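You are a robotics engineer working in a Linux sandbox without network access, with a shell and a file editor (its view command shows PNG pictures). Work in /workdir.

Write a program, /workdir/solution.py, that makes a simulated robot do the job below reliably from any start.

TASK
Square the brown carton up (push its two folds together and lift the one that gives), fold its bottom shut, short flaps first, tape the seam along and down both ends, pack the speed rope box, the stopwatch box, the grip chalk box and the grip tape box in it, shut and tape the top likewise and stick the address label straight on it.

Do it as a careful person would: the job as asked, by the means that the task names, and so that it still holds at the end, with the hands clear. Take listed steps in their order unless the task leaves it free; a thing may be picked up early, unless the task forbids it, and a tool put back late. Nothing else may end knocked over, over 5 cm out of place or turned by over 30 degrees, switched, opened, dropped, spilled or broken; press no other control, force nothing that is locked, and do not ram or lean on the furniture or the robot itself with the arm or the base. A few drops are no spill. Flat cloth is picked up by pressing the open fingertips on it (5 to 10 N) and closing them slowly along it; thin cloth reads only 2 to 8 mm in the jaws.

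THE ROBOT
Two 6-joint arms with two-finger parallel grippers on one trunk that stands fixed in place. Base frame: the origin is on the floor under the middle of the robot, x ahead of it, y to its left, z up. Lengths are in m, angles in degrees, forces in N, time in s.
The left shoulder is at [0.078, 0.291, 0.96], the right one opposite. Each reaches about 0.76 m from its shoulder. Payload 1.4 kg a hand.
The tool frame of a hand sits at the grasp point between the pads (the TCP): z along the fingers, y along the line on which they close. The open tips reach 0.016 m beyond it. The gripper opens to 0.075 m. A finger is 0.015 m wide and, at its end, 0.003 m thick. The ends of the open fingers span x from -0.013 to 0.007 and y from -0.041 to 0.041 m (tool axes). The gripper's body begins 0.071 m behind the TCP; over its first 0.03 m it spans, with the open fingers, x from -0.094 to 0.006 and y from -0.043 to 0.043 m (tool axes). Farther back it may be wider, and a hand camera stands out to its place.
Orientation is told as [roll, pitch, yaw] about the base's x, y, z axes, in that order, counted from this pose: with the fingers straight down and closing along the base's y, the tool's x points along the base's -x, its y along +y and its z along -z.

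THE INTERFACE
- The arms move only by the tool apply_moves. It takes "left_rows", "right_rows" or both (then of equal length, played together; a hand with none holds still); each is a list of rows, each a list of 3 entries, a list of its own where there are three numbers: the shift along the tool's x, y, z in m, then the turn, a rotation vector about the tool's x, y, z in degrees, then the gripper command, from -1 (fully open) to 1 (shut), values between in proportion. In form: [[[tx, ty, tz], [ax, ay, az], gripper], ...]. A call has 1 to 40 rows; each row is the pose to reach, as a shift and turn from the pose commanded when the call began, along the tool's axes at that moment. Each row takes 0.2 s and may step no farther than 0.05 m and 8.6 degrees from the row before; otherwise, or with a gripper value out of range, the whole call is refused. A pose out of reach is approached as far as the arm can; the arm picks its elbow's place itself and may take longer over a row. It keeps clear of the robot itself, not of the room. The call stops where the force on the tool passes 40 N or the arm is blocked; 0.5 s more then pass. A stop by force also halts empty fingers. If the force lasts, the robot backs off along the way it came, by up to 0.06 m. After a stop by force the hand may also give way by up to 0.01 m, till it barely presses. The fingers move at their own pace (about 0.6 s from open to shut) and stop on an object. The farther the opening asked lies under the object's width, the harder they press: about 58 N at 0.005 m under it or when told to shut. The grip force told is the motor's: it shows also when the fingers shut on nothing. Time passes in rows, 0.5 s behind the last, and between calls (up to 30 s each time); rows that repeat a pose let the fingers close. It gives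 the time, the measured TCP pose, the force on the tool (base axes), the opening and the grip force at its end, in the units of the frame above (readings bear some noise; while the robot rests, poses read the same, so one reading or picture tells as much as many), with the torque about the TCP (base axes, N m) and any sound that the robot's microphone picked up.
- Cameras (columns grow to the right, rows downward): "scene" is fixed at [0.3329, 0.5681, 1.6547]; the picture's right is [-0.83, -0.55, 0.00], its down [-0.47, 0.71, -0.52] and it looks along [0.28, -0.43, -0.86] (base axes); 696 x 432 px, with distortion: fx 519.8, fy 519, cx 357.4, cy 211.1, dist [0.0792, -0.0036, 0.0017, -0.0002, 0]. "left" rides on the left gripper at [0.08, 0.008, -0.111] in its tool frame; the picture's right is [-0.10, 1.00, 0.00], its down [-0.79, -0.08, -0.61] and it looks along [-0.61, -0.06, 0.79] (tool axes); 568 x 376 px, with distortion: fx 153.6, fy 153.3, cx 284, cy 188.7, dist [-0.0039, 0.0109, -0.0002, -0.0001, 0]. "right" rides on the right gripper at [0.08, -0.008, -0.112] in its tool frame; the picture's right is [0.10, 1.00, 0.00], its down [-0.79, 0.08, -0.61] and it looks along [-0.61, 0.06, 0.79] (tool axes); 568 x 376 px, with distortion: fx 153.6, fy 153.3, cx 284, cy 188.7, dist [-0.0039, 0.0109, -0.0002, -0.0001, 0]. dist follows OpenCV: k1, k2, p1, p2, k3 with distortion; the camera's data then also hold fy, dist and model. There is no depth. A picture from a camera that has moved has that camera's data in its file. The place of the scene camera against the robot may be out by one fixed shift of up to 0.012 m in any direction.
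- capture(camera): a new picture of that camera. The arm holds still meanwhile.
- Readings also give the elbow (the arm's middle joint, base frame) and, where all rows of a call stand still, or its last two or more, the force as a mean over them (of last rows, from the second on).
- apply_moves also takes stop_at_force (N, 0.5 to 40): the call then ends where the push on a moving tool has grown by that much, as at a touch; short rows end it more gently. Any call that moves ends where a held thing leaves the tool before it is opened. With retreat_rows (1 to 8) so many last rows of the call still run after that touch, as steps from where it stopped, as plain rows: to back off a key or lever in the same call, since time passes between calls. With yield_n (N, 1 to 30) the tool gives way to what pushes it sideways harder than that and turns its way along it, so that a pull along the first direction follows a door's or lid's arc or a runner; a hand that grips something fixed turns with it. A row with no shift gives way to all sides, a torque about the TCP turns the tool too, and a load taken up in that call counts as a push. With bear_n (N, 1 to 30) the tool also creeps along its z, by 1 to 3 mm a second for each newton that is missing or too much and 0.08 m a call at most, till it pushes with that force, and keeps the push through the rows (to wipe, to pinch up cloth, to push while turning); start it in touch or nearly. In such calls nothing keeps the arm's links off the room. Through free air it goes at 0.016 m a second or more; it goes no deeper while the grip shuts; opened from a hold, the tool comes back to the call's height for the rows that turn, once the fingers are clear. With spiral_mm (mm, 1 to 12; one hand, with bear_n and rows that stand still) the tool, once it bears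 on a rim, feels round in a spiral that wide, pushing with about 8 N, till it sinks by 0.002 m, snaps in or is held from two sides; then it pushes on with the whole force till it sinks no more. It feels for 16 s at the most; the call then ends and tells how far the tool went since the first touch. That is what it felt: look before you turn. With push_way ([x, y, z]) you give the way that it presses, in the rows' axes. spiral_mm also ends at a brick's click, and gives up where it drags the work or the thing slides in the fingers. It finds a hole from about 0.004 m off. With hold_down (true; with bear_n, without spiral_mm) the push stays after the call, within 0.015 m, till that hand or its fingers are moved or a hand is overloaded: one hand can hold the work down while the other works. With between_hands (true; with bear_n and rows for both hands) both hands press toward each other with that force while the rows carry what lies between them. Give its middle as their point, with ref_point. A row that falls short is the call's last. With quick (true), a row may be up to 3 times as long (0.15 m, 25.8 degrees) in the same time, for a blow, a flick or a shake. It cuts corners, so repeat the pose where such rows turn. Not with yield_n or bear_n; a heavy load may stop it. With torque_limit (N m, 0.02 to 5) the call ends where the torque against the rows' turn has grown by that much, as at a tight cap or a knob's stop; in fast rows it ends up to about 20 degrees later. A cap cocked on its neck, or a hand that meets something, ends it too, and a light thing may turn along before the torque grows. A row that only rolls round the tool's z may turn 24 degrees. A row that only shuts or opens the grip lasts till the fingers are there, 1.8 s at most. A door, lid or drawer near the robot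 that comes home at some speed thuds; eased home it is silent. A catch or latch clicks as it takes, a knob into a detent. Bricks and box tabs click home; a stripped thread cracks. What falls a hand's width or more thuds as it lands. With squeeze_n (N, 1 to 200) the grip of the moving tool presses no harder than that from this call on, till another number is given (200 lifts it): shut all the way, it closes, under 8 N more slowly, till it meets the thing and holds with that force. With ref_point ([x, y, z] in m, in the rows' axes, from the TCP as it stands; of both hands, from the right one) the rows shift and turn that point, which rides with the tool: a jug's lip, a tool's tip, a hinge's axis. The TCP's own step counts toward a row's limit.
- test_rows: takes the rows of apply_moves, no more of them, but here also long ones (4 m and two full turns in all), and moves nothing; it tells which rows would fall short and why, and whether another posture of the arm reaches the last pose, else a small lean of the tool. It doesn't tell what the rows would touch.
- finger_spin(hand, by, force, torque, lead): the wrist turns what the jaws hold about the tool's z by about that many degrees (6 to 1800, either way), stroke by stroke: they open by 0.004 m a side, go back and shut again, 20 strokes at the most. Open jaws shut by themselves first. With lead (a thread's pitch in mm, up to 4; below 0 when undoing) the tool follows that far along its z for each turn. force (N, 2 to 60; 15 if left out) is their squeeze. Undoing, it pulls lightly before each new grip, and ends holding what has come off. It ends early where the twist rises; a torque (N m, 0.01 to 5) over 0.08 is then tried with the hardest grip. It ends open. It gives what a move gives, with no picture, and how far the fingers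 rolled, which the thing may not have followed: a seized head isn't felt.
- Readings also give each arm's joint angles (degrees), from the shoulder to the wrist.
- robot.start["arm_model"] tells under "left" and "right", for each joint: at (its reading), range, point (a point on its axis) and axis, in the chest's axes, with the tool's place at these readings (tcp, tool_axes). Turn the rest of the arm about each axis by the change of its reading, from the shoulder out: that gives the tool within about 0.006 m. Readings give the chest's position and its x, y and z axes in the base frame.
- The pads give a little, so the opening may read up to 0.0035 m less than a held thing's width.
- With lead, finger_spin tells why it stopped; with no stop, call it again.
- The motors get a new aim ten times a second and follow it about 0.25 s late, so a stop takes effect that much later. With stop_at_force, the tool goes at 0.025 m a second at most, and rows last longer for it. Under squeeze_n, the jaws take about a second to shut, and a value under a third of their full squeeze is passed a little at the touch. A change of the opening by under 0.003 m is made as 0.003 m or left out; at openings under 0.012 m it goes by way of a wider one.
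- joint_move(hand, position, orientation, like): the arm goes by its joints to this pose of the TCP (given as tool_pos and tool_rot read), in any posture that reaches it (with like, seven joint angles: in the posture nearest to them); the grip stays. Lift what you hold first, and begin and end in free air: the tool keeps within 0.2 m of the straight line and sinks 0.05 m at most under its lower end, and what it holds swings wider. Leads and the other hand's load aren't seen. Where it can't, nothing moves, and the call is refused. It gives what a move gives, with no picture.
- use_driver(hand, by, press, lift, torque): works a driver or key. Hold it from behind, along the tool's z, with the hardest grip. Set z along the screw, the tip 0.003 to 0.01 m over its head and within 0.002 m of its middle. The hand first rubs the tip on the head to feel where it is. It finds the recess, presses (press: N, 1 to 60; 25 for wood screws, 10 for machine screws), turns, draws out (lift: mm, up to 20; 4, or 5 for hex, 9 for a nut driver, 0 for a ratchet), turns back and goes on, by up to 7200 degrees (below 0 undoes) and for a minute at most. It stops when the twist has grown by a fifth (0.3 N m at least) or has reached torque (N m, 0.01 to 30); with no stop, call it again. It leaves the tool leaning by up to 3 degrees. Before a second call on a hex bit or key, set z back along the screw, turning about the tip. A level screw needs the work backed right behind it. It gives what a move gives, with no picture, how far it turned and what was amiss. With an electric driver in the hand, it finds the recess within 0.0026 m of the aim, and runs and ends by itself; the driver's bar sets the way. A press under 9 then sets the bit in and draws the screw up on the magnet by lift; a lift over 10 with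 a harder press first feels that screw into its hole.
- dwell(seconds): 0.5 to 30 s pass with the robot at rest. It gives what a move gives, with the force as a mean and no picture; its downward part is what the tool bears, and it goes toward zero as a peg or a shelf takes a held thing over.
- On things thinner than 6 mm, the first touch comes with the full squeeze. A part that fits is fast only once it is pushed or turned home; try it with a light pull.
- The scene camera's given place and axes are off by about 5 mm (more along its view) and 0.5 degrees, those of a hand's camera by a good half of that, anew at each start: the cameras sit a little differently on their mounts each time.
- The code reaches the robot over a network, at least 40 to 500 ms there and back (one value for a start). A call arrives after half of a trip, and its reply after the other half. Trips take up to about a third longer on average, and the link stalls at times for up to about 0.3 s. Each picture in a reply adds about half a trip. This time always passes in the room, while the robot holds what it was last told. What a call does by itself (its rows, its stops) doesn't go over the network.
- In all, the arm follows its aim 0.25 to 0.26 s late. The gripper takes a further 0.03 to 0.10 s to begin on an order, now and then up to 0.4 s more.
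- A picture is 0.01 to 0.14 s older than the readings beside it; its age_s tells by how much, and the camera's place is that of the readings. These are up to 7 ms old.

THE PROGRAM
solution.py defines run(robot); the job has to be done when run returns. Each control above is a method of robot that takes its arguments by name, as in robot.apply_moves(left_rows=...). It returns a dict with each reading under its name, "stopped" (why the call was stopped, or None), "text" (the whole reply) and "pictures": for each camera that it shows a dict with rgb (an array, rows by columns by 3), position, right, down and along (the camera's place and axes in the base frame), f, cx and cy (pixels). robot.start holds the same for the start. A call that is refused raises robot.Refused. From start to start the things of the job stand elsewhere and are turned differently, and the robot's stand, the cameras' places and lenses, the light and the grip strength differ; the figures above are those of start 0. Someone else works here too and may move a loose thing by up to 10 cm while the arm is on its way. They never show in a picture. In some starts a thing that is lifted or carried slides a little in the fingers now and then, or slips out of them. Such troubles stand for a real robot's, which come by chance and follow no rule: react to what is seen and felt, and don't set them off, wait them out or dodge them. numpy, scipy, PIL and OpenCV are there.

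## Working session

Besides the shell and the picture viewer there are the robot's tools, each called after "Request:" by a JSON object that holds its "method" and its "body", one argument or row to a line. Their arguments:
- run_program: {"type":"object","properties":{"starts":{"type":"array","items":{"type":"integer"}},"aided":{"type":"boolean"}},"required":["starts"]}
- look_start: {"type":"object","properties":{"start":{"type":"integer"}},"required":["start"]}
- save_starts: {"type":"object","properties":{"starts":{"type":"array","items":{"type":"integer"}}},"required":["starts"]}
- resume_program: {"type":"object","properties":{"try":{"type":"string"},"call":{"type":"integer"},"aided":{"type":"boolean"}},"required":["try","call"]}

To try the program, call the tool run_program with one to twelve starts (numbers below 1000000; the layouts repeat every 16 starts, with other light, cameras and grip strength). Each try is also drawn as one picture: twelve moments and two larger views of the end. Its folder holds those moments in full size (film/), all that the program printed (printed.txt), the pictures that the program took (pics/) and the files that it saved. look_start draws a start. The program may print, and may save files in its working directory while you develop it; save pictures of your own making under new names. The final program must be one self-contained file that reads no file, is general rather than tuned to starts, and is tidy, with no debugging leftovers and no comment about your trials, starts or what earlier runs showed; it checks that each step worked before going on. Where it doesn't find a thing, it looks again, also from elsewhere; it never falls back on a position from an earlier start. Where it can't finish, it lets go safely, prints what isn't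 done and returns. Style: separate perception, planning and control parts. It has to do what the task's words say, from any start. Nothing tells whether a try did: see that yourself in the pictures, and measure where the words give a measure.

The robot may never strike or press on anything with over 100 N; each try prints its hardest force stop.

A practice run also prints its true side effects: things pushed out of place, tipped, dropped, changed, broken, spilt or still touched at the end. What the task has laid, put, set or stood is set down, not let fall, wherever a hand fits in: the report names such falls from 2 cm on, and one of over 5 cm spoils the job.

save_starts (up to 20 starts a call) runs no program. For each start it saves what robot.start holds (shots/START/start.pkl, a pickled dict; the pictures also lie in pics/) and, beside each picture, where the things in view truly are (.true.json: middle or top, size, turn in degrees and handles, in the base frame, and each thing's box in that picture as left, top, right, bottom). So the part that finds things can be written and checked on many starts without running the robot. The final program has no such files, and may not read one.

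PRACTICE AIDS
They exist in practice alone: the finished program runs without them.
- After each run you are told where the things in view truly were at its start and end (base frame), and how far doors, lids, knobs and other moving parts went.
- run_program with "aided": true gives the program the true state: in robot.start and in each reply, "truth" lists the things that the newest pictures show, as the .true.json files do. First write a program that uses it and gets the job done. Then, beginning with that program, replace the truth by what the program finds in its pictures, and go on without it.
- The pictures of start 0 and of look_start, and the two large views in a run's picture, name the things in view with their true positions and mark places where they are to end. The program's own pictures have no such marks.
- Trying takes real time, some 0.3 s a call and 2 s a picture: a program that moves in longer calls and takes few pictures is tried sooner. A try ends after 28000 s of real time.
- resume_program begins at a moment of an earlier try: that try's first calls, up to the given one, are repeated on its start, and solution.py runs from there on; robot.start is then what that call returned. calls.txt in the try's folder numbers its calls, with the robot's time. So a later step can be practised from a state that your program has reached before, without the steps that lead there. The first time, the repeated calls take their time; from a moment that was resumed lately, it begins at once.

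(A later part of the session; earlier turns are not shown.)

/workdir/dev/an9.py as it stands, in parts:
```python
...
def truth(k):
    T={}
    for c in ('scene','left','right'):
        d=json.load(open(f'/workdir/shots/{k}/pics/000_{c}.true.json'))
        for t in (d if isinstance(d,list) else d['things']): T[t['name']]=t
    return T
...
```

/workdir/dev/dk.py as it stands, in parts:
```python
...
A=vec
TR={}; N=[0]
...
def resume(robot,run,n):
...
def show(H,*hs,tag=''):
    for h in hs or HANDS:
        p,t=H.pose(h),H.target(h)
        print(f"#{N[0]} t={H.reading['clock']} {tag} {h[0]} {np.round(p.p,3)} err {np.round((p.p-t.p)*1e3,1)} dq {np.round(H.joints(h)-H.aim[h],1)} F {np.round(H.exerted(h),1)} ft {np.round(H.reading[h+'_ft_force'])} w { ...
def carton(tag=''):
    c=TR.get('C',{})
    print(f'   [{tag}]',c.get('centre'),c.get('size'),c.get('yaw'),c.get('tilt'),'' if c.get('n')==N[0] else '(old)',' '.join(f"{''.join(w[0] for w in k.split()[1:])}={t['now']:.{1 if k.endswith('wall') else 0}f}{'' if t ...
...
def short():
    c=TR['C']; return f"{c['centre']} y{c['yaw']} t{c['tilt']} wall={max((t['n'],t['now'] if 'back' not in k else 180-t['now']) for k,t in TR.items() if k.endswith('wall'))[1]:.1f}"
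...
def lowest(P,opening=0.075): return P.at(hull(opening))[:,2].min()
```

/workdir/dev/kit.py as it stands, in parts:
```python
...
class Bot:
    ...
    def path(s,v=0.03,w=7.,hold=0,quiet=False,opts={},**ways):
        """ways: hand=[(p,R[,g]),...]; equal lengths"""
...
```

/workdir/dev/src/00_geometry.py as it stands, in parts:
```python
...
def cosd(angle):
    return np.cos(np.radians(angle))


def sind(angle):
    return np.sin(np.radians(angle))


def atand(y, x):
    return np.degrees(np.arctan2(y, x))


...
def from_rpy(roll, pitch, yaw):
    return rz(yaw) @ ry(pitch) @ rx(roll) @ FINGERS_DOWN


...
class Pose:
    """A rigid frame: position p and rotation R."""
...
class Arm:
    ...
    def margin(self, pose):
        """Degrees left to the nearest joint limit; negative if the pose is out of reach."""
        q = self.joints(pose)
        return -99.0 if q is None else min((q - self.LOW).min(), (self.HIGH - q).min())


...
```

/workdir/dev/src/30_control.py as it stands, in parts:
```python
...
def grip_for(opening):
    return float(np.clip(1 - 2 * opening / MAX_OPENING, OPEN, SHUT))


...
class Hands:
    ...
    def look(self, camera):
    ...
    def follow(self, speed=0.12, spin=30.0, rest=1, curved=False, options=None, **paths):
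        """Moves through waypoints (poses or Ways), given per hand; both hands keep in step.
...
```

```bash
cd /workdir; cat dev/dk.py; cat solution.py; cat runs/025_start9/solution.py; cat dev/src/60_job.py
```

```text
"""development kit: the solution's parts plus tracing, checkpoints and truth"""
import glob,pickle,os,sys,json,time,types
if 'sol' not in sys.modules:
    sol=types.ModuleType('sol'); sys.modules['sol']=sol
    for f in sorted(glob.glob('/workdir/dev/src/*.py')): exec(compile(open(f).read(),f,'exec'),sol.__dict__)
import sol
from sol import *
np.set_printoptions(precision=4,suppress=True,linewidth=200)
A=vec
TR={}; N=[0]
def note(o):
    for t in o.get('truth',[]): TR[t['name'].replace('brown carton','C')]=dict(t,n=N[0])
_call=Hands.call
def call(s,control,**k):
    N[0]+=1
    o=_call(s,control,**k); note(o)
    extra=[l for l in o['text'].split('\n') if not l.startswith(('left_','right_','chest','clock','taken')) and 'joints allow' not in l]
    if extra or o.get('stopped'): print('   !!',N[0],control,o.get('stopped'),extra)
    r,s.robot=s.robot,None; rd=s.reading; s.reading={k:v for k,v in rd.items() if k not in('pictures','truth')}
    with open('states.pkl','ab') as f: pickle.dump((N[0],pickle.dumps((s,TR,KEEP))),f)
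    s.robot,s.reading=r,rd
    return o
KEEP={}
def resume(robot,run,n):
    f=open(sorted(glob.glob(f'/workdir/runs/{run}_*'))[-1]+'/states.pkl','rb')
    while True:
        k,b=pickle.load(f)
        if k==n: break
    H,tr,keep=pickle.loads(b); H.robot=robot; N[0]=n; TR.update(tr); KEEP.update(keep)
    if robot:
        assert max(H.read_pose(h).gap(Pose(robot.start[h+'_tool_pos'],from_rpy(*robot.start[h+'_tool_rot'])))[0] for h in HANDS)<0.004, 'wrong call'
        H.reading=robot.start
    return H
Hands.call=call
def show(H,*hs,tag=''):
    for h in hs or HANDS:
        p,t=H.pose(h),H.target(h)
        print(f"#{N[0]} t={H.reading['clock']} {tag} {h[0]} {np.round(p.p,3)} err {np.round((p.p-t.p)*1e3,1)} dq {np.round(H.joints(h)-H.aim[h],1)} F {np.round(H.exerted(h),1)} ft {np.round(H.reading[h+'_ft_force'])} w {H.opening(h)}")
def carton(tag=''):
    c=TR.get('C',{})
    print(f'   [{tag}]',c.get('centre'),c.get('size'),c.get('yaw'),c.get('tilt'),'' if c.get('n')==N[0] else '(old)',' '.join(f"{''.join(w[0] for w in k.split()[1:])}={t['now']:.{1 if k.endswith('wall') else 0}f}{'' if t['n']==N[0] else '?'}" for k,t in sorted(TR.items()) if 'now' in t))
def save(name,H,**extra):
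    r=H.robot; H.robot=None
    pickle.dump((H,N[0],TR,extra),open(name+'.pkl','wb')); H.robot=r
    print('CHECKPOINT',name,'call',N[0])
def load(robot,run,name):
    H,n,tr,extra=pickle.load(open(sorted(glob.glob(f'/workdir/runs/{run}_*'))[-1]+f'/{name}.pkl','rb'))
    H.robot=robot; N[0]=n; TR.update(tr)
    if robot:
        assert max(H.read_pose(h).gap(Pose(robot.start[h+'_tool_pos'],from_rpy(*robot.start[h+'_tool_rot'])))[0] for h in HANDS)<0.004, f'checkpoint is at call {n}'
        H.reading=robot.start
    return H,extra
def fresh(robot,start):
    H=Hands(robot); note(robot.start)
    for h,(o,m) in pickle.load(open(f'/workdir/dev/cal/{start}.pkl','rb')).items(): H.arms[h].offsets=o; H.arms[h].mount=m
    return H
def ortho(view,x0,x1,y0,y1,z,res=0.001):
    Yy,Xx=np.meshgrid(np.arange(y1,y0,-res),np.arange(x1,x0,-res))
    uv=view.project(np.stack([Xx,Yy,np.full_like(Xx,z)],-1)).astype(np.float32)
    return cv2.remap(view.rgb,uv[...,0],uv[...,1],cv2.INTER_CUBIC)
def tile(ims,out,cols=2,scale=1):
    ims=[cv2.resize(np.ascontiguousarray(i[...,::-1]),None,fx=scale,fy=scale,interpolation=cv2.INTER_CUBIC if scale>=1 else cv2.INTER_AREA) for i in ims]
    H=max(i.shape[0] for i in ims); W=max(i.shape[1] for i in ims); rows=-(-len(ims)//cols)
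    o=np.zeros((rows*H,cols*W,3),np.uint8)
    for k,i in enumerate(ims): o[k//cols*H:k//cols*H+i.shape[0],k%cols*W:k%cols*W+i.shape[1]]=i
    cv2.imwrite(out,o)

def tip(p,R): return Pose(np.asarray(p)-0.016*R[:,2],R)
def short():
    c=TR['C']; return f"{c['centre']} y{c['yaw']} t{c['tilt']} wall={max((t['n'],t['now'] if 'back' not in k else 180-t['now']) for k,t in TR.items() if k.endswith('wall'))[1]:.1f}"
def gun(H,tag=''):
    g=TR['red tape gun']; print('  gun',tag,g['centre'],g['yaw'],g['tilt'],g.get('handles'),'' if g['n']==N[0] else 'old')
def eye(H,h,point,direction,dist,spin=None):
    """tool pose whose camera looks along direction at point"""
    arm=H.arms[h]; d=unit(direction); best=None
    for a in np.arange(0,360,10):
      for off in (0,-15,-30):
        C=Pose(np.asarray(point)-d*dist,axes(d,A(0.3,0.5,0.8))@rz(a)@rx(off))
        P=C@arm.mount.inverse(); m=min(arm.margin(P),25)+off*0.1
        if spin is not None: m+=10*P.R[:,2]@spin
        if P.at(TIP)[2]<0.74: continue
        if best is None or m>best[0]: best=(m,P)
    return best[1]
def others():
    for k,t in TR.items():
        if not any(w in k for w in ('C','box','gun','label','ball','rod','clip')) or 'tape' in k and 'box' not in k and 'gun' not in k: print('   ',k,{a:b for a,b in t.items() if a not in('name','box')})
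ROLLER=A(0.141,-0.05,0)
def gunpose(W,x,z,a,y=0):
    R=W.R@np.column_stack([(-cosd(a),0,-sind(a)),(-sind(a),0,cosd(a)),(0,1,0)])
    return Pose(W.at(x,y,z)-R@ROLLER,R)
def crop(v,point,r,gamma=0.8):
    c=v.project(np.asarray(point)); im=cv2.getRectSubPix(v.rgb,(2*r,2*r),(float(c[0]),float(c[1])))
    im=(255*(im/255.)**gamma).astype(np.uint8)
    return im[::-1,::-1] if v.name in HANDS else im
def hull(opening=0.075):
    o=opening/2
    f=[(x,s*(o+y),0.016) for s in(-1,1) for x in(-0.0075,0.0075) for y in (0,0.003)]+[(x,s*(o+y),-0.071) for s in(-1,1) for x in(-0.07,0.002) for y in (0,0.027)]
    b=[(x,y,z) for x in(-0.094,0.006) for y in(-0.057,0.057) for z in(-0.071,-0.1)]
    c=[(x,y,z) for x in(0.06,0.105) for y in(-0.025,0.025) for z in(-0.095,-0.14)]
    return np.array(f+b+c)
def lowest(P,opening=0.075): return P.at(hull(opening))[:,2].min()
import sys; sys.path.insert(0,'/workdir/dev')
from dk import *
def run(robot):
    H=resume(robot,'025',38); a=79.6
    C=Pose(TR['C']['centre'],rz(TR['C']['yaw'])); C.p[2]=0.722
    T0=Pose(C.at(0.075*cosd(a),0,0.002+0.0765*sind(a)),C.R)
    S={'right':1,'left':-1}; beta,gam=45,45; at=A(0.0065,0,0.0155)
    def R(s,theta):
        d=A(0,sind(theta),-cosd(theta)); n=A(-s,0,0); t=A(0,-cosd(theta),-sind(theta))
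        return T0.R@axes(d*cosd(beta)+n*sind(beta),sind(gam)*(n*cosd(beta)-d*sind(beta))+cosd(gam)*t)
    def ways(p,theta,f,out=0): return {k:[Way(Pose(p+S[k]*(0.103+out)*T0.R[:,0]-R(S[k],theta)@at,R(S[k],theta)),SHUT,-S[k]*f*T0.R[:,0],at)] for k in HANDS}
    p0=T0.at(0,-0.036,0)
    print([lowest(w[0].pose,0) for w in ways(p0,35,0).values()])
    H.follow(curved=True,**ways(p0+0.12*Z,35,0,0.04)); H.follow(**ways(p0,35,0,0.02),speed=0.08); H.follow(**ways(p0,35,0),speed=0.025,rest=3); H.look('right'); print(short()); show(H)
    H.follow(**ways(p0,35,6),rest=3); show(H); H.look('right'); print(short())
    p1=A(0.41,-0.04,0.722+0.159)
    for t,up in ((0.33,0.045),(0.67,0.04),(1,0.025)):
        H.follow(speed=0.06,rest=3,**ways(p0+t*(p1-p0)+up*Z,35-50*t,6)); H.look('right'); print(short())
    show(H); H.follow(**ways(p1+0.002*Z,-15,6),speed=0.03,rest=2); H.look('right'); print(short())
    H.follow(**ways(p1,-15,0),rest=2); H.follow(**ways(p1,-15,0,0.03),speed=0.04); H.look('right'); print(short())
    H.follow(curved=True,left=[Pose(A(0.33,0.22,0.98),from_rpy(0,0,0))],right=[Pose(A(0.33,-0.3,0.98),from_rpy(0,0,0))]); H.look('left'); H.look('right'); H.look('scene'); carton()
import sys; sys.path.insert(0,'/workdir/dev')
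from dk import *
def run(robot):
    H,e=load(robot,'010','sq')
    C=Pose(TR['C']['centre'],rz(TR['C']['yaw'])); C.p[2]=0.722
    def way(a,F,out=0):
        d=C.R@A(0.2+0.15*cosd(a),0,0.15*sind(a)); d=unit(unit(d)+0.4*Z)
        c=C.at(0.1+(0.152+out)*cosd(a)+0.003+out,0,0.005+(0.152+out)*sind(a)); R=from_rpy(-9,-10-np.clip(a-96,0,30)*0.7,0); at=A(0,0.005,0.004)
        return Way(Pose(c-R@at,R),push=-F*d,at=at)
    H.move('right',way(102,3),speed=0.04)
    H.move('left',Way(push=FREE),Way(H.target('left')+A(0,0.06,0.07)),H.target('left')+A(-0.05,0.25,0.2))
    H.move('right',*[way(a,3) for a in np.linspace(102,130,7)[1:]],speed=0.04,rest=3); H.look('right'); print(short())
    for a in (120,110,100,90):
        H.move('right',way(a+5,0,0.004),way(a,0,0.004),speed=0.04,rest=3); H.look('right'); print('  back',a,short())
    H.shift('right',A(0,-0.05,0.04),speed=0.08); H.look('right'); print(short()); H.call('dwell',seconds=10); H.look('right'); print(short())


# =====================================================================================
# The job
# =====================================================================================

# Joint angles of the right arm for the survey; the left arm mirrors them by taking the same.
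SURVEY = [(5, 10, 85, 80, 90, 0), (-20, 35, 75, 60, 55, 10), (-15, 15, 115, 25, 110, -35), (0, -10, 130, 55, 65, -45),
          (15, 45, 55, 80, 80, -85), (28, 20, 100, 75, 100, -10), (20, 35, 90, 35, 85, 45), (5, 45, 65, 75, 120, 80),
          (-25, 10, 115, 65, 125, -10), (-5, 55, 40, 85, 85, -15), (15, -15, 120, 75, 90, 10)]


def survey(hands):
    """Looks at the table from many postures and calibrates the arms on these pictures."""
    views = []
    for posture in SURVEY:
        hands.follow(speed=0.2, spin=40, rest=4, curved=True,
                     **{hand: [hands.arms[hand].tool(vec(*posture))] for hand in HANDS})
        views += [hands.look(hand) for hand in HANDS]
    agreeing = calibrate_arms(hands.arms, views)
    print("agree", agreeing)
    return views
```

View /workdir/start0/pics/000_scene.png

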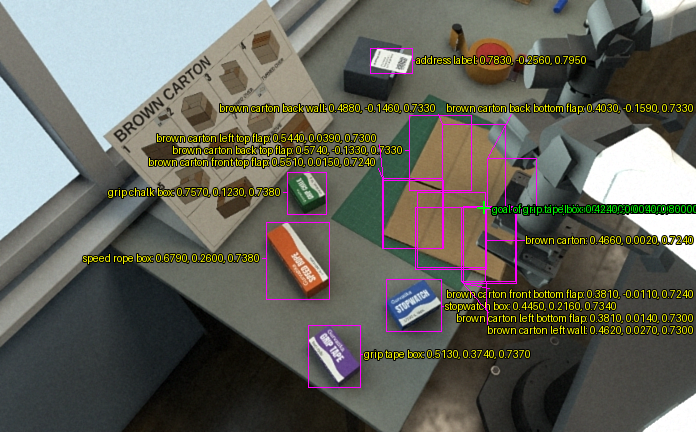

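```bash
cd /workdir; cat dev/t.py dev/an9.py; ls runs/027_start9 runs/027_start9/pics | head -40; cat runs/020_start9/solution.py; tail -30 runs/020_start9/printed.txt; cat shots/9/*scene.true.json | head -80; ls shots/9
```

```text
#!/usr/bin/env python3
"""tile pictures of the newest (or given) run: t.py [-r run] [-s scale] [-c cols] [-x l,t,r,b] filter..."""
import sys,glob,argparse; sys.path.insert(0,'/workdir/dev')
from kit import *
a=argparse.ArgumentParser(); a.add_argument('-r'); a.add_argument('-s',type=float,default=1); a.add_argument('-c',type=int,default=2); a.add_argument('-x'); a.add_argument('-n',type=int,default=1); a.add_argument('-N',type=int,default=9999); a.add_argument('-o',default='a'); a.add_argument('f',nargs='*'); a=a.parse_args()
run=sorted(glob.glob('/workdir/runs/'+(a.r+'_*' if a.r else '*')))[-1]
fs=[f for f in sorted(glob.glob(run+'/pics/*.png')) if (not a.f or any(x in os.path.basename(f) for x in a.f)) and a.n<=int(os.path.basename(f).split('_')[0])<=a.N]
print(run,len(fs)); tile(fs,f'/workdir/v/{a.o}.png',a.c,a.s,list(map(int,a.x.split(','))) if a.x else None,flip=True)
import sys; sys.path.insert(0,'/workdir/dev')
from dk import *
def truth(k):
    T={}
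    for c in ('scene','left','right'):
        d=json.load(open(f'/workdir/shots/{k}/pics/000_{c}.true.json'))
        for t in (d if isinstance(d,list) else d['things']): T[t['name']]=t
    return T
if __name__=='__main__':
  ims=[]; res=0.0028
  for k in range(16):
    s=pickle.load(open(f'shots/{k}/start.pkl','rb')); T=truth(k)
    ims_=[ortho(View(s['pictures'][c],c),0.15,0.95,-0.65,0.5,0.722,res) for c in ('scene',)]
    im=(ims_[0]*0.8).astype(np.uint8)
    px=lambda p:np.stack([(0.5-p[...,1])/res,(0.95-p[...,0])/res],-1).round().astype(np.int32)
    for n,t in T.items():
        col={'speed rope box':(255,120,0),'stopwatch box':(0,100,255),'grip chalk box':(0,255,0),'grip tape box':(200,0,255),'address label':(255,255,255),'red tape gun':(255,0,0),'brown carton':(255,255,0)}.get(n)
        if not col: continue
        P=Pose(t['centre'],rz(t['yaw'])); a,b=t['size'][0]/2,t['size'][1]/2; c=[(-a,-b,0),(a,-b,0),(a,b,0),(-a,b,0)]
        if n=='brown carton': c=[(-0.1,-0.123,0),(0.25,-0.123,0),(0.25,0.123,0),(-0.1,0.123,0)]
        cv2.polylines(im,[px(P.at(np.array(c)))],True,col,1)
    for x in (0.3,0.4,0.5,0.6,0.7):
        for y in (-0.4,-0.2,0,0.2): cv2.circle(im,tuple(map(int,px(A(x,y)))),2 if y==0 and x==0.5 else 1,(0,255,255),-1)
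    cv2.putText(im,str(k),(4,16),0,0.6,(255,255,0),2); ims.append(im)
  tile(ims,'v/a.png',4)
runs/027_start9:
calls.txt
film
film.png
pics
printed.txt
solution.py
states.pkl

runs/027_start9/pics:
051_right.json
051_right.png
056_right.json
056_right.png
058_right.json
058_right.png
061_right.json
061_right.png
063_right.json
063_right.png
065_right.json
065_right.png
068_right.json
068_right.png
071_right.json
071_right.png
074_left.json
074_left.png
075_right.json
075_right.png
076_scene.json
076_scene.png
import sys; sys.path.insert(0,'/workdir/dev')
from dk import *
def run(robot):
    H,e=load(robot,'012','sq'); a=63.7
    C=Pose(TR['C']['centre'],rz(TR['C']['yaw'])); C.p[2]=0.722
    h=0.15*sind(a); T0=Pose(C.at(0.075*cosd(a),0,h/2+0.002),C.R)
    grip={}; at={}
    for hand,s,beta in (('right',1,45),('left',-1,35)):
        R=rz(90)@ry(-55)@from_rpy(s*beta,0,0); at[hand]=A(0,s*0.041,0.012)
        grip[hand]=Pose(A(s*0.102+0.025/np.tan(np.radians(a)),-0.025,0.025)-R@at[hand],R)
        print(hand,lowest(T0@grip[hand]),H.arms[hand].margin(T0@grip[hand]))
    S={'right':1,'left':-1}
    def ways(T,f,out=0,up=0): return {k:[Way((T@(grip[k]+A(S[k]*out,0,0)))+up*Z,OPEN,-S[k]*f*T.R[:,0],at[k])] for k in HANDS}
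    H.shift('right',A(0,-0.03,0.06))
    H.follow(curved=True,**ways(T0,0,0.04,0.1)); H.follow(**ways(T0,0,0.02),speed=0.08); H.follow(**ways(T0,0,0),speed=0.04); H.follow(**ways(T0,7),rest=3); show(H); H.look('right'); print(short())
    def T(phi,lift=0.012):
        p=T0.p+(A(0.42,-0.04,0)-T0.p)*phi/90; p[2]=0.722+0.123*sind(phi)+(h/2+0.002)*cosd(phi)+lift
        return Pose(p,T0.R@rx(-phi))
    for seq in ((0,15,30),(45,60),(75,90)):
        w=[ways(T(p),7) for p in seq]; H.follow(speed=0.06,rest=2,**{k:[x[k][0] for x in w] for k in HANDS}); show(H); H.look('right'); print(short(),T(seq[-1]).at(-0.033,0,-h/2)); H.look('scene')
    H.follow(**ways(T(90,0),7),speed=0.03,rest=2); H.look('right'); print(short())
    H.follow(**ways(T(90,0),0),rest=2); H.follow(**ways(T(90,0),0,0.025),speed=0.04); H.look('right'); print(short()); H.follow(**ways(T(90,0),0,0.06,0.1)); H.look('left'); H.look('right'); H.look('scene'); carton()
    save('up',H)
right 0.7468542889229921 16.777054457882286
left 0.758785737570207 21.835345352211817
#53 t=107.5  l [0.388 0.093 0.812] err [ 3.7 -1.2  3.7] dq [-0.  -0.2 -0.4 -0.3  0.2  0.3] F [ 0.1 -6.5 -0.7] ft [-3. 10.  4.] w 0.0745
#53 t=107.5  r [ 0.373 -0.188  0.802] err [-2.  -0.1 -2.3] dq [-0.   0.5  0.3 -0.5  0.3  0.9] F [ 1.1  6.7 -1.2] ft [ 2. -8.  2.] w 0.0742
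[0.396, -0.008, 0.724] y-93.0 t0 wall=65.8
#55 t=111.0  l [0.404 0.089 0.878] err [-0.4 -3.3  0.8] dq [ 0.5 -0.1  0.1 -0.5  0.1  0.5] F [-0.7 -4.9  0.8] ft [-6.  5. -0.] w 0.0745
#55 t=111.0  r [ 0.391 -0.187  0.87 ] err [-1.7  2.2 -1.3] dq [ 0.3  0.2  0.1 -0.  -0.   0.8] F [ 0.3  5.2 -0. ] ft [-6. -3. -1.] w 0.0742
[0.357, -0.045, 0.79] y-93.0 t32 wall=89.8 [ 0.369  -0.0027  0.7972]
#58 t=113.9  l [0.426 0.087 0.897] err [ 0.8 -3.7  1.2] dq [ 0.4 -0.2  0.1 -0.8 -0.1  0.1] F [-0.7 -5.3  0.2] ft [-10.   7.  -2.] w 0.0745
#58 t=113.9  r [ 0.407 -0.189  0.888] err [-2.4  1.8 -1.3] dq [ 0.4  0.1  0.1  0.3  0.3 -0.1] F [0.6 5.5 0.2] ft [-8. -2. -1.] w 0.0742
[0.341, -0.046, 0.84] y-95.0 t61 wall=91.6 [ 0.354  -0.0027  0.8415]
Traceback (most recent call last):
  File "solution.py", line 20, in run
    w=[ways(T(p),7) for p in seq]; H.follow(speed=0.06,rest=2,**{k:[x[k][0] for x in w] for k in HANDS}); show(H); H.look('right'); print(short(),T(seq[-1]).at(-0.033,0,-h/2)); H.look('scene')
                                   ~~~~~~~~^^^^^^^^^^^^^^^^^^^^^^^^^^^^^^^^^^^^^^^^^^^^^^^^^^^^^^^^^^^^^
  File "/workdir/dev/src/30_control.py", line 143, in follow
    q = self.reach(hand, pose) if way.pose else q_before
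        ~~~~~~~~~~^^^^^^^^^^^^
  File "/workdir/dev/src/30_control.py", line 160, in reach
    raise Failed(f"the {hand} hand cannot reach {np.round(pose.p, 3).tolist()}")
sol.Failed: the left hand cannot reach [0.444, 0.089, 0.871]
pics
start.pklcat: 'shots/9/*scene.true.json': No such file or directory
```

```bash
cd /workdir; sed -i 's/0.103+out/0.098+out/; s/,35,6)/,35,11)/; s/35-50\*t,6)/35-50*t,11)/; s/-15,6)/-15,11)/' solution.py; grep -n "11)" solution.py | wc -l; cat runs/027_start9/printed.txt | head -30
```

```text
3
[np.float64(0.7964521888224967), np.float64(0.7964521888224967)]
[0.386, 0.002, 0.724] y-91.0 t0 wall=79.6
#42 t=73.7  l [0.347 0.108 0.805] err [-3.7  1.8 -3.2] dq [-0.1  0.1  0.5  0.4  0.3  0.3] F [ 0.3 -0.6  0.1] ft [-1.  2.  4.] w 0.0
#42 t=73.7  r [ 0.345 -0.129  0.806] err [-2.1 -0.9 -2.6] dq [-0.1  0.4  0.2  0.2  0.1  0.3] F [ 0.2  0.5 -0.1] ft [ 1. -4.  3.] w 0.0
#43 t=75.9  l [0.351 0.102 0.812] err [-0.  -4.5  3.6] dq [ 0.5 -0.  -0.1 -0.9 -0.7  0.6] F [-0.9 -2.9  0.6] ft [-2.  5.  2.] w 0.0
#43 t=75.9  r [ 0.344 -0.125  0.809] err [-3.   3.4  0.6] dq [ 0.4  0.4  0.2 -0.6 -0.8  0.6] F [-0.4  3.7  0.3] ft [-2. -7.  0.] w 0.0
[0.386, 0.002, 0.724] y-91.0 t0 wall=79.4
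[0.391, 0.02, 0.724] y-93.0 t0 wall=73.2
[0.391, 0.02, 0.724] y-93.0 t0 wall=73.2
[0.391, 0.02, 0.724] y-93.0 t0 wall=73.2
#50 t=83.7  l [0.416 0.062 0.922] err [ -2.3 -14.9   9.7] dq [ 1.5 -0.3 -0.1 -1.  -2.8  1.4] F [-0.1 -0.   0.2] ft [-6.  2. -0.] w 0.0
#50 t=83.7  r [ 0.413 -0.143  0.921] err [-1.7 14.7  8.4] dq [ 1.5  0.  -0.1  0.2 -3.2  0.6] F [0.4 0.1 0.1] ft [-7.  2. -0.] w 0.0
[0.391, 0.02, 0.724] y-93.0 t0 wall=73.2
[0.391, 0.02, 0.724] y-93.0 t0 wall=73.2
   [] [0.391, 0.02, 0.724] [0.2, 0.096, 0.004] -93.0 0  bbf=0 btf=0 bw=106.8 fbf=0? ftf=0? lbf=-0 ltf=0 lw=73.2 rbf=-0 rtf=-0 rw=73.2
```

Request:
{"method": "resume_program", "body": {
  "try": "025_start9",
  "call": 38,
  "aided": true
}}

```text
start 9: the program ran to its end; ended at 95 s after 21 calls; force stops 0; side effects: none; picture: runs/028_start9/film.png
truly, at the start (base frame, m): brown carton middle [0.385, 0.005, 0.724], turned -90.0 degrees; speed rope box middle [0.447, 0.346, 0.738], turned 101.0 degrees; brown carton inside top [0.343, 0.005, 0.8], turned -90.0 degrees; stopwatch box middle [0.315, 0.2, 0.734], turned 3.0 degrees; grip chalk box middle [0.476, 0.181, 0.738], turned 15.0 degrees; grip tape box middle [0.598, 0.126, 0.737], turned -85.0 degrees; address label middle [0.586, -0.26, 0.795], turned -90.0 degrees; red tape gun middle [0.414, -0.426, 0.749], turned 10.0 degrees; brown carton left bottom flap middle [0.303, 0.03, 0.73], turned to 0.0 degrees (shut 90.0, open 0.0); brown carton left wall middle [0.385, 0.03, 0.73], turned to 2.0 degrees (shut 90.0, open 0.0); brown carton front bottom flap middle [0.299, 0.005, 0.724], turned to 0.0 degrees (shut 90.0, open 0.0); brown carton left top flap middle [0.467, 0.03, 0.73], turned to 0.0 degrees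 (shut 90.0, open 0.0); brown carton front top flap middle [0.471, 0.005, 0.724], turned to 0.0 degrees (shut 90.0, open 0.0); brown carton right bottom flap middle [0.303, -0.17, 0.726], turned to -0.0 degrees (shut 90.0, open 0.0); game ball middle [0.305, -0.715, 0.733], turned 90.0 degrees; brown carton right wall middle [0.385, -0.17, 0.726], turned to 2.0 degrees (shut 90.0, open 0.0)
truly, at the end (base frame, m): brown carton middle [0.382, 0.051, 0.724], turned -97.0 degrees; speed rope box middle [0.447, 0.346, 0.738], turned 101.0 degrees; stopwatch box middle [0.315, 0.202, 0.734], turned 0.0 degrees; grip chalk box middle [0.477, 0.184, 0.738], turned 12.0 degrees; grip tape box middle [0.598, 0.126, 0.737], turned -85.0 degrees; address label middle [0.586, -0.26, 0.795], turned -90.0 degrees; brown carton left bottom flap middle [0.309, 0.135, 0.796], turned to 0.5 degrees (shut 90.0, open 0.0); brown carton left wall middle [0.391, 0.125, 0.796], turned to 69.1 degrees (shut 90.0, open 0.0); brown carton back bottom flap middle [0.29, 0.008, 0.868], turned to 0.1 degrees (shut 90.0, open 0.0); brown carton left top flap middle [0.473, 0.115, 0.796], turned to 0.0 degrees (shut 90.0, open 0.0); brown carton back wall middle [0.376, -0.002, 0.868], turned to 110.9 degrees (shut 90.0, open 0.0); red tape gun middle [0.414, -0.426, 0.749], turned 10.0 degrees; brown carton back top flap middle [0.461, -0.012, 0.868], turned to 0.0 degrees (shut 90.0, open 0.0); brown carton right wall middle [0.367, -0.077, 0.795], turned to 69.1 degrees (shut 90.0, open 0.0); brown carton front bottom flap middle [0.296, 0.061, 0.724], turned to 0.2 degrees (shut 90.0, open 0.0); brown carton right bottom flap middle [0.285, -0.067, 0.795], turned to -0.0 degrees (shut 90.0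, open 0.0)
truly, parts that move: brown carton left bottom flap turns from 90 (shut) to 0 (open) degrees: 0 at the start, 0 to 0.5 on the way, 0.5 at the end; brown carton left wall turns from 90 (shut) to 0 (open) degrees: 2 at the start, 2 to 79.6 on the way, 69.1 at the end; brown carton front bottom flap turns from 90 (shut) to 0 (open) degrees: 0 at the start, 0 to 0.2 on the way, 0.2 at the end; brown carton left top flap turns from 90 (shut) to 0 (open) degrees: 0 at the start, 0 to 0 on the way, 0 at the end; brown carton front top flap turns from 90 (shut) to 0 (open) degrees: 0 at the start, 0 to 0.6 on the way, 0.6 at the end; brown carton right bottom flap turns from 90 (shut) to 0 (open) degrees: -0 at the start, -0 to -0 on the way, -0 at the end; brown carton right wall turns from 90 (shut) to 0 (open) degrees: 2 at the start, 2 to 79.6 on the way, 69.1 at the end; brown carton back wall turns from 90 (shut) to 0 (open) degrees: 100.4 at the start, 100.4 to 110.9 on the way, 110.9 at the end
[np.float64(0.7964521888224967), np.float64(0.7964521888224967)]
[0.386, 0.002, 0.724] y-91.0 t0 wall=79.1
#42 t=73.8  l [0.348 0.103 0.805] err [-3.3  2.2 -2.9] dq [-0.1  0.1  0.8 -0.4  0.4  0.2] F [-0.2 -0.6 -0.2] ft [-2.  3.  4.] w 0.0
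#42 t=73.8  r [ 0.346 -0.126  0.805] err [-1.5 -2.5 -3.4] dq [-0.3  0.4  0.3  0.   0.4  0.2] F [ 0.3  1.5 -0.6] ft [ 1. -4.  3.] w 0.0
#43 t=76.5  l [0.358 0.099 0.812] err [ 7.1 -2.   4.2] dq [ 0.1  0.1 -0.6 -1.3  0.1  0.6] F [-1.4 -9.2  0.1] ft [-1. 11.  0.] w 0.0
#43 t=76.5  r [ 0.346 -0.123  0.806] err [-1.7 -0.2 -2. ] dq [-0.   0.4  0.2 -0.2  0.1  0.5] F [ 0.2 10.7 -0.1] ft [ -5. -14.  -2.] w 0.0
[0.386, 0.002, 0.724] y-91.0 t0 wall=78.8
[0.382, 0.051, 0.724] y-97.0 t0 wall=69.1
[0.382, 0.051, 0.724] y-97.0 t0 wall=69.1
[0.382, 0.051, 0.724] y-97.0 t0 wall=69.1
#50 t=84.2  l [0.413 0.045 0.93 ] err [ -5.3 -26.9  17.3] dq [ 2.8 -0.3 -0.3 -1.9 -5.5  1.9] F [-0.  -0.2  0.2] ft [-7.  2. -0.] w 0.0
#50 t=84.2  r [ 0.411 -0.125  0.929] err [-3.1 27.1 17. ] dq [ 2.8 -0.1 -0.3  0.1 -6.1  1.4] F [0.6 0.1 0.1] ft [-8.  2.  0.] w 0.0
[0.382, 0.051, 0.724] y-97.0 t0 wall=69.1
[0.382, 0.051, 0.724] y-97.0 t0 wall=69.1
   [] [0.382, 0.051, 0.724] [0.2, 0.096, 0.004] -97.0 0  bbf=0 btf=0 bw=110.9 fbf=0 ftf=1? lbf=0 ltf=0 lw=69.1 rbf=-0 rtf=-0? rw=69.1
```

```bash
cd /workdir; ls runs/028_start9/pics runs/028_start9/film; cat runs/028_start9/calls.txt | tail -22 | cut -c1-150; python3 dev/t.py -r 028 -c 2 -N 63 right
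```

```text
runs/028_start9/film:
00_65s.png
01_72s.png
02_72s.png
03_80s.png
04_80s.png
05_86s.png
06_86s.png
07_94s.png
08_94s.png
09_95s.png
10_95s.png
11_95s.png

runs/028_start9/pics:
051_right.json
051_right.png
056_right.json
056_right.png
058_right.json
058_right.png
061_right.json
061_right.png
063_right.json
063_right.png
065_right.json
065_right.png
068_right.json
068_right.png
071_right.json
071_right.png
074_left.json
074_left.png
075_right.json
075_right.png
076_scene.json
076_scene.png
38 65.3 s capture
39 69.2 s apply_moves
40 71.7 s apply_moves
41 73.8 s apply_moves
42 74.1 s capture
43 76.5 s apply_moves
44 76.7 s capture
45 79.5 s apply_moves
46 79.7 s capture
47 82.0 s apply_moves
48 82.2 s capture
49 84.2 s apply_moves
50 84.4 s capture
51 86.4 s apply_moves
52 86.6 s capture
53 88.8 s apply_moves
54 90.6 s apply_moves
55 90.8 s capture
56 94.2 s apply_moves
57 94.4 s capture
58 94.7 s capture
59 95.0 s capture
/workdir/runs/028_start9 5
```

View /workdir/runs/028_start9/film.png

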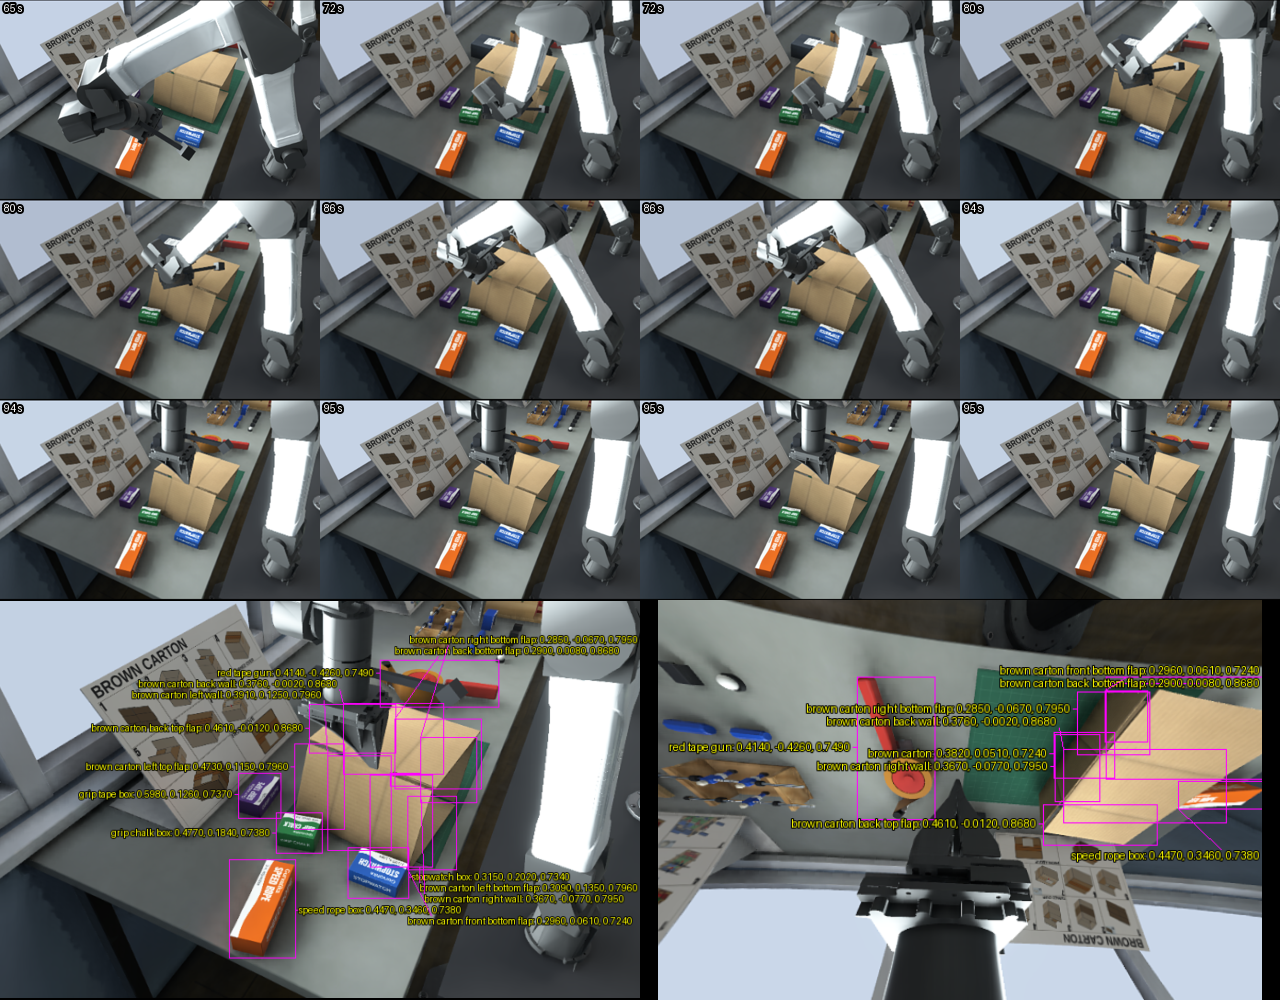

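```bash
cd /workdir
cat > dev/an10.py <<'E'
import sys; sys.path.insert(0,'/workdir/dev')
from an9 import *
for k in range(16):
    T=truth(k); c=T.get('brown carton')
    f=lambda n:(np.round(T[n]['centre'][:2],2).tolist(),T[n]['yaw']) if n in T else None
    if c:
        C=Pose(c['centre'],rz(c['yaw'])); print(k,np.round(C.p[:2],3),c['yaw'],'mid',np.round(C.at(0.075,0,0)[:2],3),'gun',f('red tape gun'),'label',f('address label'))
    else: print(k,None,[(n,t['centre'],t.get('yaw')) for n,t in T.items() if 'wall' in n])
arms={h:Arm(h) for h in HANDS}
def rng(h,p,beta):
    s=1 if h=='right' else -1
    ok=[pt for pt in range(-110,50,5) if arms[h].margin(Pose(p,ry(pt)@from_rpy(s*beta,0,0)))>3]
    return f'{min(ok):4d}..{max(ok):3d}' if ok else '   none  '
for z in (0.81,0.945):
  for beta in (0,20,35):
    print('z',z,'beta',beta)
    for y0 in (-0.15,-0.05):
        print('  y0',y0,' | '.join(f'x{x}: '+rng('left',A(x,y0+0.1,z),beta)+' '+rng('right',A(x,y0-0.1,z),beta) for x in ((0.29,0.36,0.44) if z<0.9 else (0.40,0.46,0.5))))
E
python3 dev/an10.py
```

```text
0 [0.466 0.002] -81.0 mid [ 0.478 -0.072] gun None label ([0.78, -0.26], -75.0)
1 [ 0.435 -0.14 ] -70.0 mid [ 0.461 -0.21 ] gun None label ([0.68, -0.37], -96.0)
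2 [ 0.435 -0.045] -90.0 mid [ 0.435 -0.12 ] gun ([0.46, -0.48], 10.0) label ([0.64, -0.31], -90.0)
3 [ 0.482 -0.024] -102.0 mid [ 0.466 -0.097] gun ([0.51, -0.42], 1.0) label ([0.75, -0.26], -77.0)
4 [ 0.519 -0.117] -96.0 mid [ 0.511 -0.192] gun ([0.55, -0.49], 6.0) label ([0.77, -0.39], -82.0)
5 [ 0.406 -0.024] -109.0 mid [ 0.382 -0.095] gun None label ([0.62, -0.24], -106.0)
6 [0.398 0.011] -75.0 mid [ 0.417 -0.061] gun ([0.4, -0.42], 11.0) label ([0.66, -0.24], -85.0)
7 [0.366 0.   ] -72.0 mid [ 0.389 -0.071] gun ([0.52, -0.46], 2.0) label ([0.63, -0.28], -103.0)
8 [0.39  0.089] -19.0 mid [0.461 0.065] gun ([0.52, -0.39], 14.0) label ([0.59, -0.19], -101.0)
9 [0.385 0.005] -90.0 mid [ 0.385 -0.07 ] gun ([0.41, -0.43], 10.0) label ([0.59, -0.26], -90.0)
10 [ 0.423 -0.068] -94.0 mid [ 0.418 -0.143] gun None label ([0.74, -0.31], -117.0)
11 [0.441 0.006] -88.0 mid [ 0.444 -0.069] gun None label ([0.74, -0.27], -71.0)
12 [ 0.404 -0.101] -85.0 mid [ 0.411 -0.176] gun None label ([0.67, -0.44], -81.0)
13 [0.402 0.04 ] -74.0 mid [ 0.423 -0.032] gun ([0.47, -0.39], 18.0) label ([0.62, -0.18], -97.0)
14 None [('brown carton back wall', [0.473, -0.285, 0.733], None), ('brown carton left wall', [0.56, -0.133, 0.73], None)]
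15 [ 0.488 -0.127] -91.0 mid [ 0.487 -0.202] gun ([0.5, -0.51], 22.0) label ([0.71, -0.28], -99.0)
z 0.81 beta 0
  y0 -0.15 x0.29:  -85.. 25  -40.. 45 | x0.36:  -85.. 10  -60.. 30 | x0.44:  -90..-10  -70.. 20
  y0 -0.05 x0.29:  -80.. 35  -65.. 40 | x0.36:  -80.. 20  -70.. 30 | x0.44:  -80..  5  -75.. 15
z 0.81 beta 20
  y0 -0.15 x0.29:  -80.. 45  -40.. 45 | x0.36:  -80.. 30  -60.. 35 | x0.44:  -85..  5  -70.. 20
  y0 -0.05 x0.29:  -70.. 45  -45.. 45 | x0.36:  -70.. 35  -65.. 35 | x0.44:  -75.. 20  -70.. 20
z 0.81 beta 35
  y0 -0.15 x0.29:  -70.. 45  -45.. 45 | x0.36:  -75.. 45  -65.. 35 | x0.44:  -80.. 20  -70.. 20
  y0 -0.05 x0.29:  -60.. 45  -45.. 45 | x0.36:  -65.. 45  -60.. 40 | x0.44:  -75.. 25  -70.. 25
z 0.945 beta 0
  y0 -0.15 x0.4:  -95..-15  -85..  5 | x0.46:  -95..-30  -90..  0 | x0.5: -100..-35  -90.. -5
  y0 -0.05 x0.4:  -90.. -5  -90..  5 | x0.46:  -95..-10  -90.. -5 | x0.5:  -95..-20  -90..-10
z 0.945 beta 20
  y0 -0.15 x0.4:  -95..  5  -85.. 10 | x0.46:  -95..-10  -90..  0 | x0.5: -100..-20  -90.. -5
  y0 -0.05 x0.4:  -90.. 10  -90.. 10 | x0.46:  -95..  0  -90..  0 | x0.5:  -95..-10  -90.. -5
z 0.945 beta 35
  y0 -0.15 x0.4:  -95.. 20  -90.. 10 | x0.46: -100..  0  -90..  0 | x0.5: -100..-10  -90.. -5
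  y0 -0.05 x0.4:  -90.. 20  -90.. 15 | x0.46:  -95.. 10  -90..  5 | x0.5:  -95..  0  -95..  0
```

```bash
cd /workdir; cat > solution.py <<'E'
import sys; sys.path.insert(0,'/workdir/dev')
from dk import *
def run(robot):
    H=resume(robot,'025',38); a=79.6
    C=Pose(TR['C']['centre'],rz(TR['C']['yaw'])); C.p[2]=0.722
    S={'right':1,'left':-1}
    def body(a): return Pose(C.at(0.075*cosd(a),0,0.002+0.073*sind(a)),C.R)
    gp=A(0,-0.105,-0.012)
    def ways(T,pitch,grip,back=0,out=0):
        o={}
        for k in HANDS:
            R=T.R[:,0]; R=rz(atand(R[1],R[0])+90)@from_rpy(0,pitch,0)
            o[k]=[Way(Pose(T.at(gp+A(S[k]*(0.097+out),0,0))-back*R[:,2],R),grip)]
        return o
    T0=body(a); g=grip_for(0.04)
    print([(lowest(w[0].pose,0.04),H.arms[k].margin(w[0].pose)) for k,w in ways(T0,-60,g).items()])
    H.follow(curved=True,**ways(T0+0.14*Z,-40,g,0.05,0.06)); H.follow(curved=True,**ways(T0,-55,g,0.05)); H.follow(**ways(T0,-60,g),speed=0.06,rest=3); H.look('right'); print(short()); show(H)
    H.follow(**ways(T0,-60,SHUT),rest=8,options={'squeeze_n':5}); show(H); H.look('right'); print(short()); H.look('scene')
    T0=body(90)
    H.follow(**ways(T0,-60,SHUT),speed=0.03,rest=2); H.look('right'); print(short())
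    end=A(0.45,-0.05,0.722); edge0=T0.at(0,0.121,-0.075); edge1=end-0.075*T0.R[:,1]
    def T(phi,t,lift):
        R=T0.R@rx(-phi); return Pose(edge0+t*(edge1-edge0)+lift*Z-R@A(0,0.121,-0.075),R)
    for phi,t,lift in ((15,0.2,0.012),(35,0.6,0.012),(52,1,0.012),(52,1,0),(70,1,-0.003),(90,1,-0.002)):
        H.follow(speed=0.06,rest=2,**ways(T(phi,t,lift),min(-60+phi,-8),SHUT)); H.look('right'); print(phi,short(),T(phi,t,lift).at(0,0,-0.073)); 
    show(H); H.look('scene')
    H.follow(**ways(T(90,1,0),-8,g),rest=4); H.follow(**ways(T(90,1,0),-8,g,0.05),speed=0.06); H.look('right'); print(short())
    H.look('left'); H.look('scene'); carton()
E
```

```text
(no output)
```

Request:
{"method": "resume_program", "body": {
  "try": "025_start9",
  "call": 38,
  "aided": true
}}

```text
start 9: the program crashed; ended at 99 s after 31 calls; force stops 0; side effects: none; picture: runs/029_start9/film.png
truly, at the start (base frame, m): brown carton middle [0.385, 0.005, 0.724], turned -90.0 degrees; speed rope box middle [0.447, 0.346, 0.738], turned 101.0 degrees; brown carton inside top [0.343, 0.005, 0.8], turned -90.0 degrees; stopwatch box middle [0.315, 0.2, 0.734], turned 3.0 degrees; grip chalk box middle [0.476, 0.181, 0.738], turned 15.0 degrees; grip tape box middle [0.598, 0.126, 0.737], turned -85.0 degrees; address label middle [0.586, -0.26, 0.795], turned -90.0 degrees; red tape gun middle [0.414, -0.426, 0.749], turned 10.0 degrees; brown carton left bottom flap middle [0.303, 0.03, 0.73], turned to 0.0 degrees (shut 90.0, open 0.0); brown carton left wall middle [0.385, 0.03, 0.73], turned to 2.0 degrees (shut 90.0, open 0.0); brown carton front bottom flap middle [0.299, 0.005, 0.724], turned to 0.0 degrees (shut 90.0, open 0.0); brown carton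 left top flap middle [0.467, 0.03, 0.73], turned to 0.0 degrees (shut 90.0, open 0.0); brown carton front top flap middle [0.471, 0.005, 0.724], turned to 0.0 degrees (shut 90.0, open 0.0); brown carton right bottom flap middle [0.303, -0.17, 0.726], turned to -0.0 degrees (shut 90.0, open 0.0); game ball middle [0.305, -0.715, 0.733], turned 90.0 degrees; brown carton right wall middle [0.385, -0.17, 0.726], turned to 2.0 degrees (shut 90.0, open 0.0)
truly, at the end (base frame, m): brown carton middle [0.409, 0.015, 0.724], turned -84.0 degrees; speed rope box middle [0.447, 0.346, 0.738], turned 101.0 degrees; stopwatch box middle [0.315, 0.2, 0.734], turned 3.0 degrees; grip chalk box middle [0.476, 0.181, 0.738], turned 15.0 degrees; grip tape box middle [0.598, 0.126, 0.737], turned -85.0 degrees; address label middle [0.586, -0.26, 0.795], turned -90.0 degrees; brown carton back wall middle [0.413, -0.016, 0.874], turned to 102.0 degrees (shut 90.0, open 0.0); brown carton back top flap middle [0.498, -0.006, 0.874], turned to 0.0 degrees (shut 90.0, open 0.0); brown carton back bottom flap middle [0.327, -0.025, 0.874], turned to -0.3 degrees (shut 90.0, open 0.0); brown carton right wall middle [0.422, -0.101, 0.799], turned to 78.0 degrees (shut 90.0, open 0.0); brown carton left wall middle [0.4, 0.101, 0.799], turned to 78.0 degrees (shut 90.0, open 0.0); brown carton left top flap middle [0.482, 0.11, 0.799], turned to 0.0 degrees (shut 90.0, open 0.0); brown carton right top flap middle [0.504, -0.092, 0.798], turned to -0.0 degrees (shut 90.0, open 0.0); brown carton right bottom flap middle [0.34, -0.11, 0.798], turned to -0.0 degrees (shut 90.0, open 0.0); brown carton left bottom flap middle [0.318, 0.091, 0.799], turned to 0.9 degrees (shut 90.0, open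 0.0); brown carton front bottom flap middle [0.323, 0.006, 0.724], turned to 1.1 degrees (shut 90.0, open 0.0)
truly, parts that move: brown carton left bottom flap turns from 90 (shut) to 0 (open) degrees: 0 at the start, 0 to 0.9 on the way, 0.9 at the end; brown carton left wall turns from 90 (shut) to 0 (open) degrees: 2 at the start, 2 to 79.7 on the way, 78 at the end; brown carton front bottom flap turns from 90 (shut) to 0 (open) degrees: 0 at the start, 0 to 1.1 on the way, 1.1 at the end; brown carton left top flap turns from 90 (shut) to 0 (open) degrees: 0 at the start, 0 to 0 on the way, 0 at the end; brown carton front top flap turns from 90 (shut) to 0 (open) degrees: 0 at the start, 0 to 0 on the way, 0 at the end; brown carton right bottom flap turns from 90 (shut) to 0 (open) degrees: -0 at the start, -0 to -0 on the way, -0 at the end; brown carton right wall turns from 90 (shut) to 0 (open) degrees: 2 at the start, 2 to 79.7 on the way, 78 at the end; brown carton back wall turns from 90 (shut) to 0 (open) degrees: 100.4 at the start, 100.3 to 102 on the way, 102 at the end
h, approached as far as the arm can: row 1 (row 1: the arm would meet the robot's body; short by 0.017 m and 3.0 degrees)", "right hand out of reach, approached as far as the arm can: row 1 (row 1: the arm would meet the robot's body; short by 0.016 m and 2.0 degrees)"]
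#49 t=79.2  l [0.256 0.098 0.86 ] err [ 0.4 -0.3  0.4] dq [-0.1 -0.1  0.  -0.1 -0.1  0. ] F [-0.2 -0.   0.4] ft [-1. -0. -0.] w 0.0
#49 t=79.2  r [ 0.255 -0.111  0.859] err [-0.1  0.3  0.3] dq [ 0.  -0.1  0.   0.  -0.1  0. ] F [-0.  -0.   0.1] ft [ 0.  1. -0.] w 0.0
[0.386, 0.002, 0.724] y-91.0 t0 wall=79.6
   !! 52 apply_moves None ["left hand out of reach, approached as far as the arm can: row 1 (row 1: the arm would meet the robot's body; short by 0.011 m and 2.0 degrees)", "right hand out of reach, approached as far as the arm can: row 1 (row 1: the arm would meet the robot's body; short by 0.009 m and 2.0 degrees)"]
[0.386, 0.002, 0.724] y-91.0 t0 wall=79.6
15 [0.408, 0.016, 0.724] y-85.0 t0 wall=79.6 [ 0.3642 -0.0078  0.7672]
35 [0.409, 0.015, 0.724] y-84.0 t0 wall=78.0 [ 0.3298 -0.0275  0.805 ]
52 [0.409, 0.015, 0.724] y-84.0 t0 wall=78.0 [ 0.3021 -0.0474  0.8306]
52 [0.409, 0.015, 0.724] y-84.0 t0 wall=78.0 [ 0.3021 -0.0474  0.8186]
70 [0.409, 0.015, 0.724] y-84.0 t0 wall=78.0 [ 0.3355 -0.048   0.8334]
90 [0.409, 0.015, 0.724] y-84.0 t0 wall=78.0 [ 0.377  -0.0487  0.841 ]
#67 t=96.9  l [0.439 0.047 0.949] err [-0.5 -0.5  2.8] dq [-0.  -0.7  0.6 -0.4 -0.4 -0.2] F [-0.1  0.2 -0.8] ft [-11.   5.  -4.] w 0.0
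#67 t=96.9  r [ 0.433 -0.147  0.945] err [-3.3  0.1 -0.6] dq [ 0.2 -0.3  0.6  0.1 -0.2 -0.4] F [ 0.2 -0.1  0.4] ft [-8. -3. -3.] w 0.0
Traceback (most recent call last):
  File "solution.py", line 27, in run
    H.follow(**ways(T(90,1,0),-8,g),rest=4); H.follow(**ways(T(90,1,0),-8,g,0.05),speed=0.06); H.look('right'); print(short())
                                             ~~~~~~~~^^^^^^^^^^^^^^^^^^^^^^^^^^^^^^^^^^^^^^^^
  File "/workdir/dev/src/30_control.py", line 144, in follow
    q = self.reach(hand, pose) if way.pose else q_before
        ~~~~~~~~~~^^^^^^^^^^^^
  File "/workdir/dev/src/30_control.py", line 161, in reach
    raise Failed(f"the {hand} hand cannot reach {np.round(pose.p, 3).tolist()}")
sol.Failed: the left hand cannot reach [0.433, 0.047, 0.998]
```

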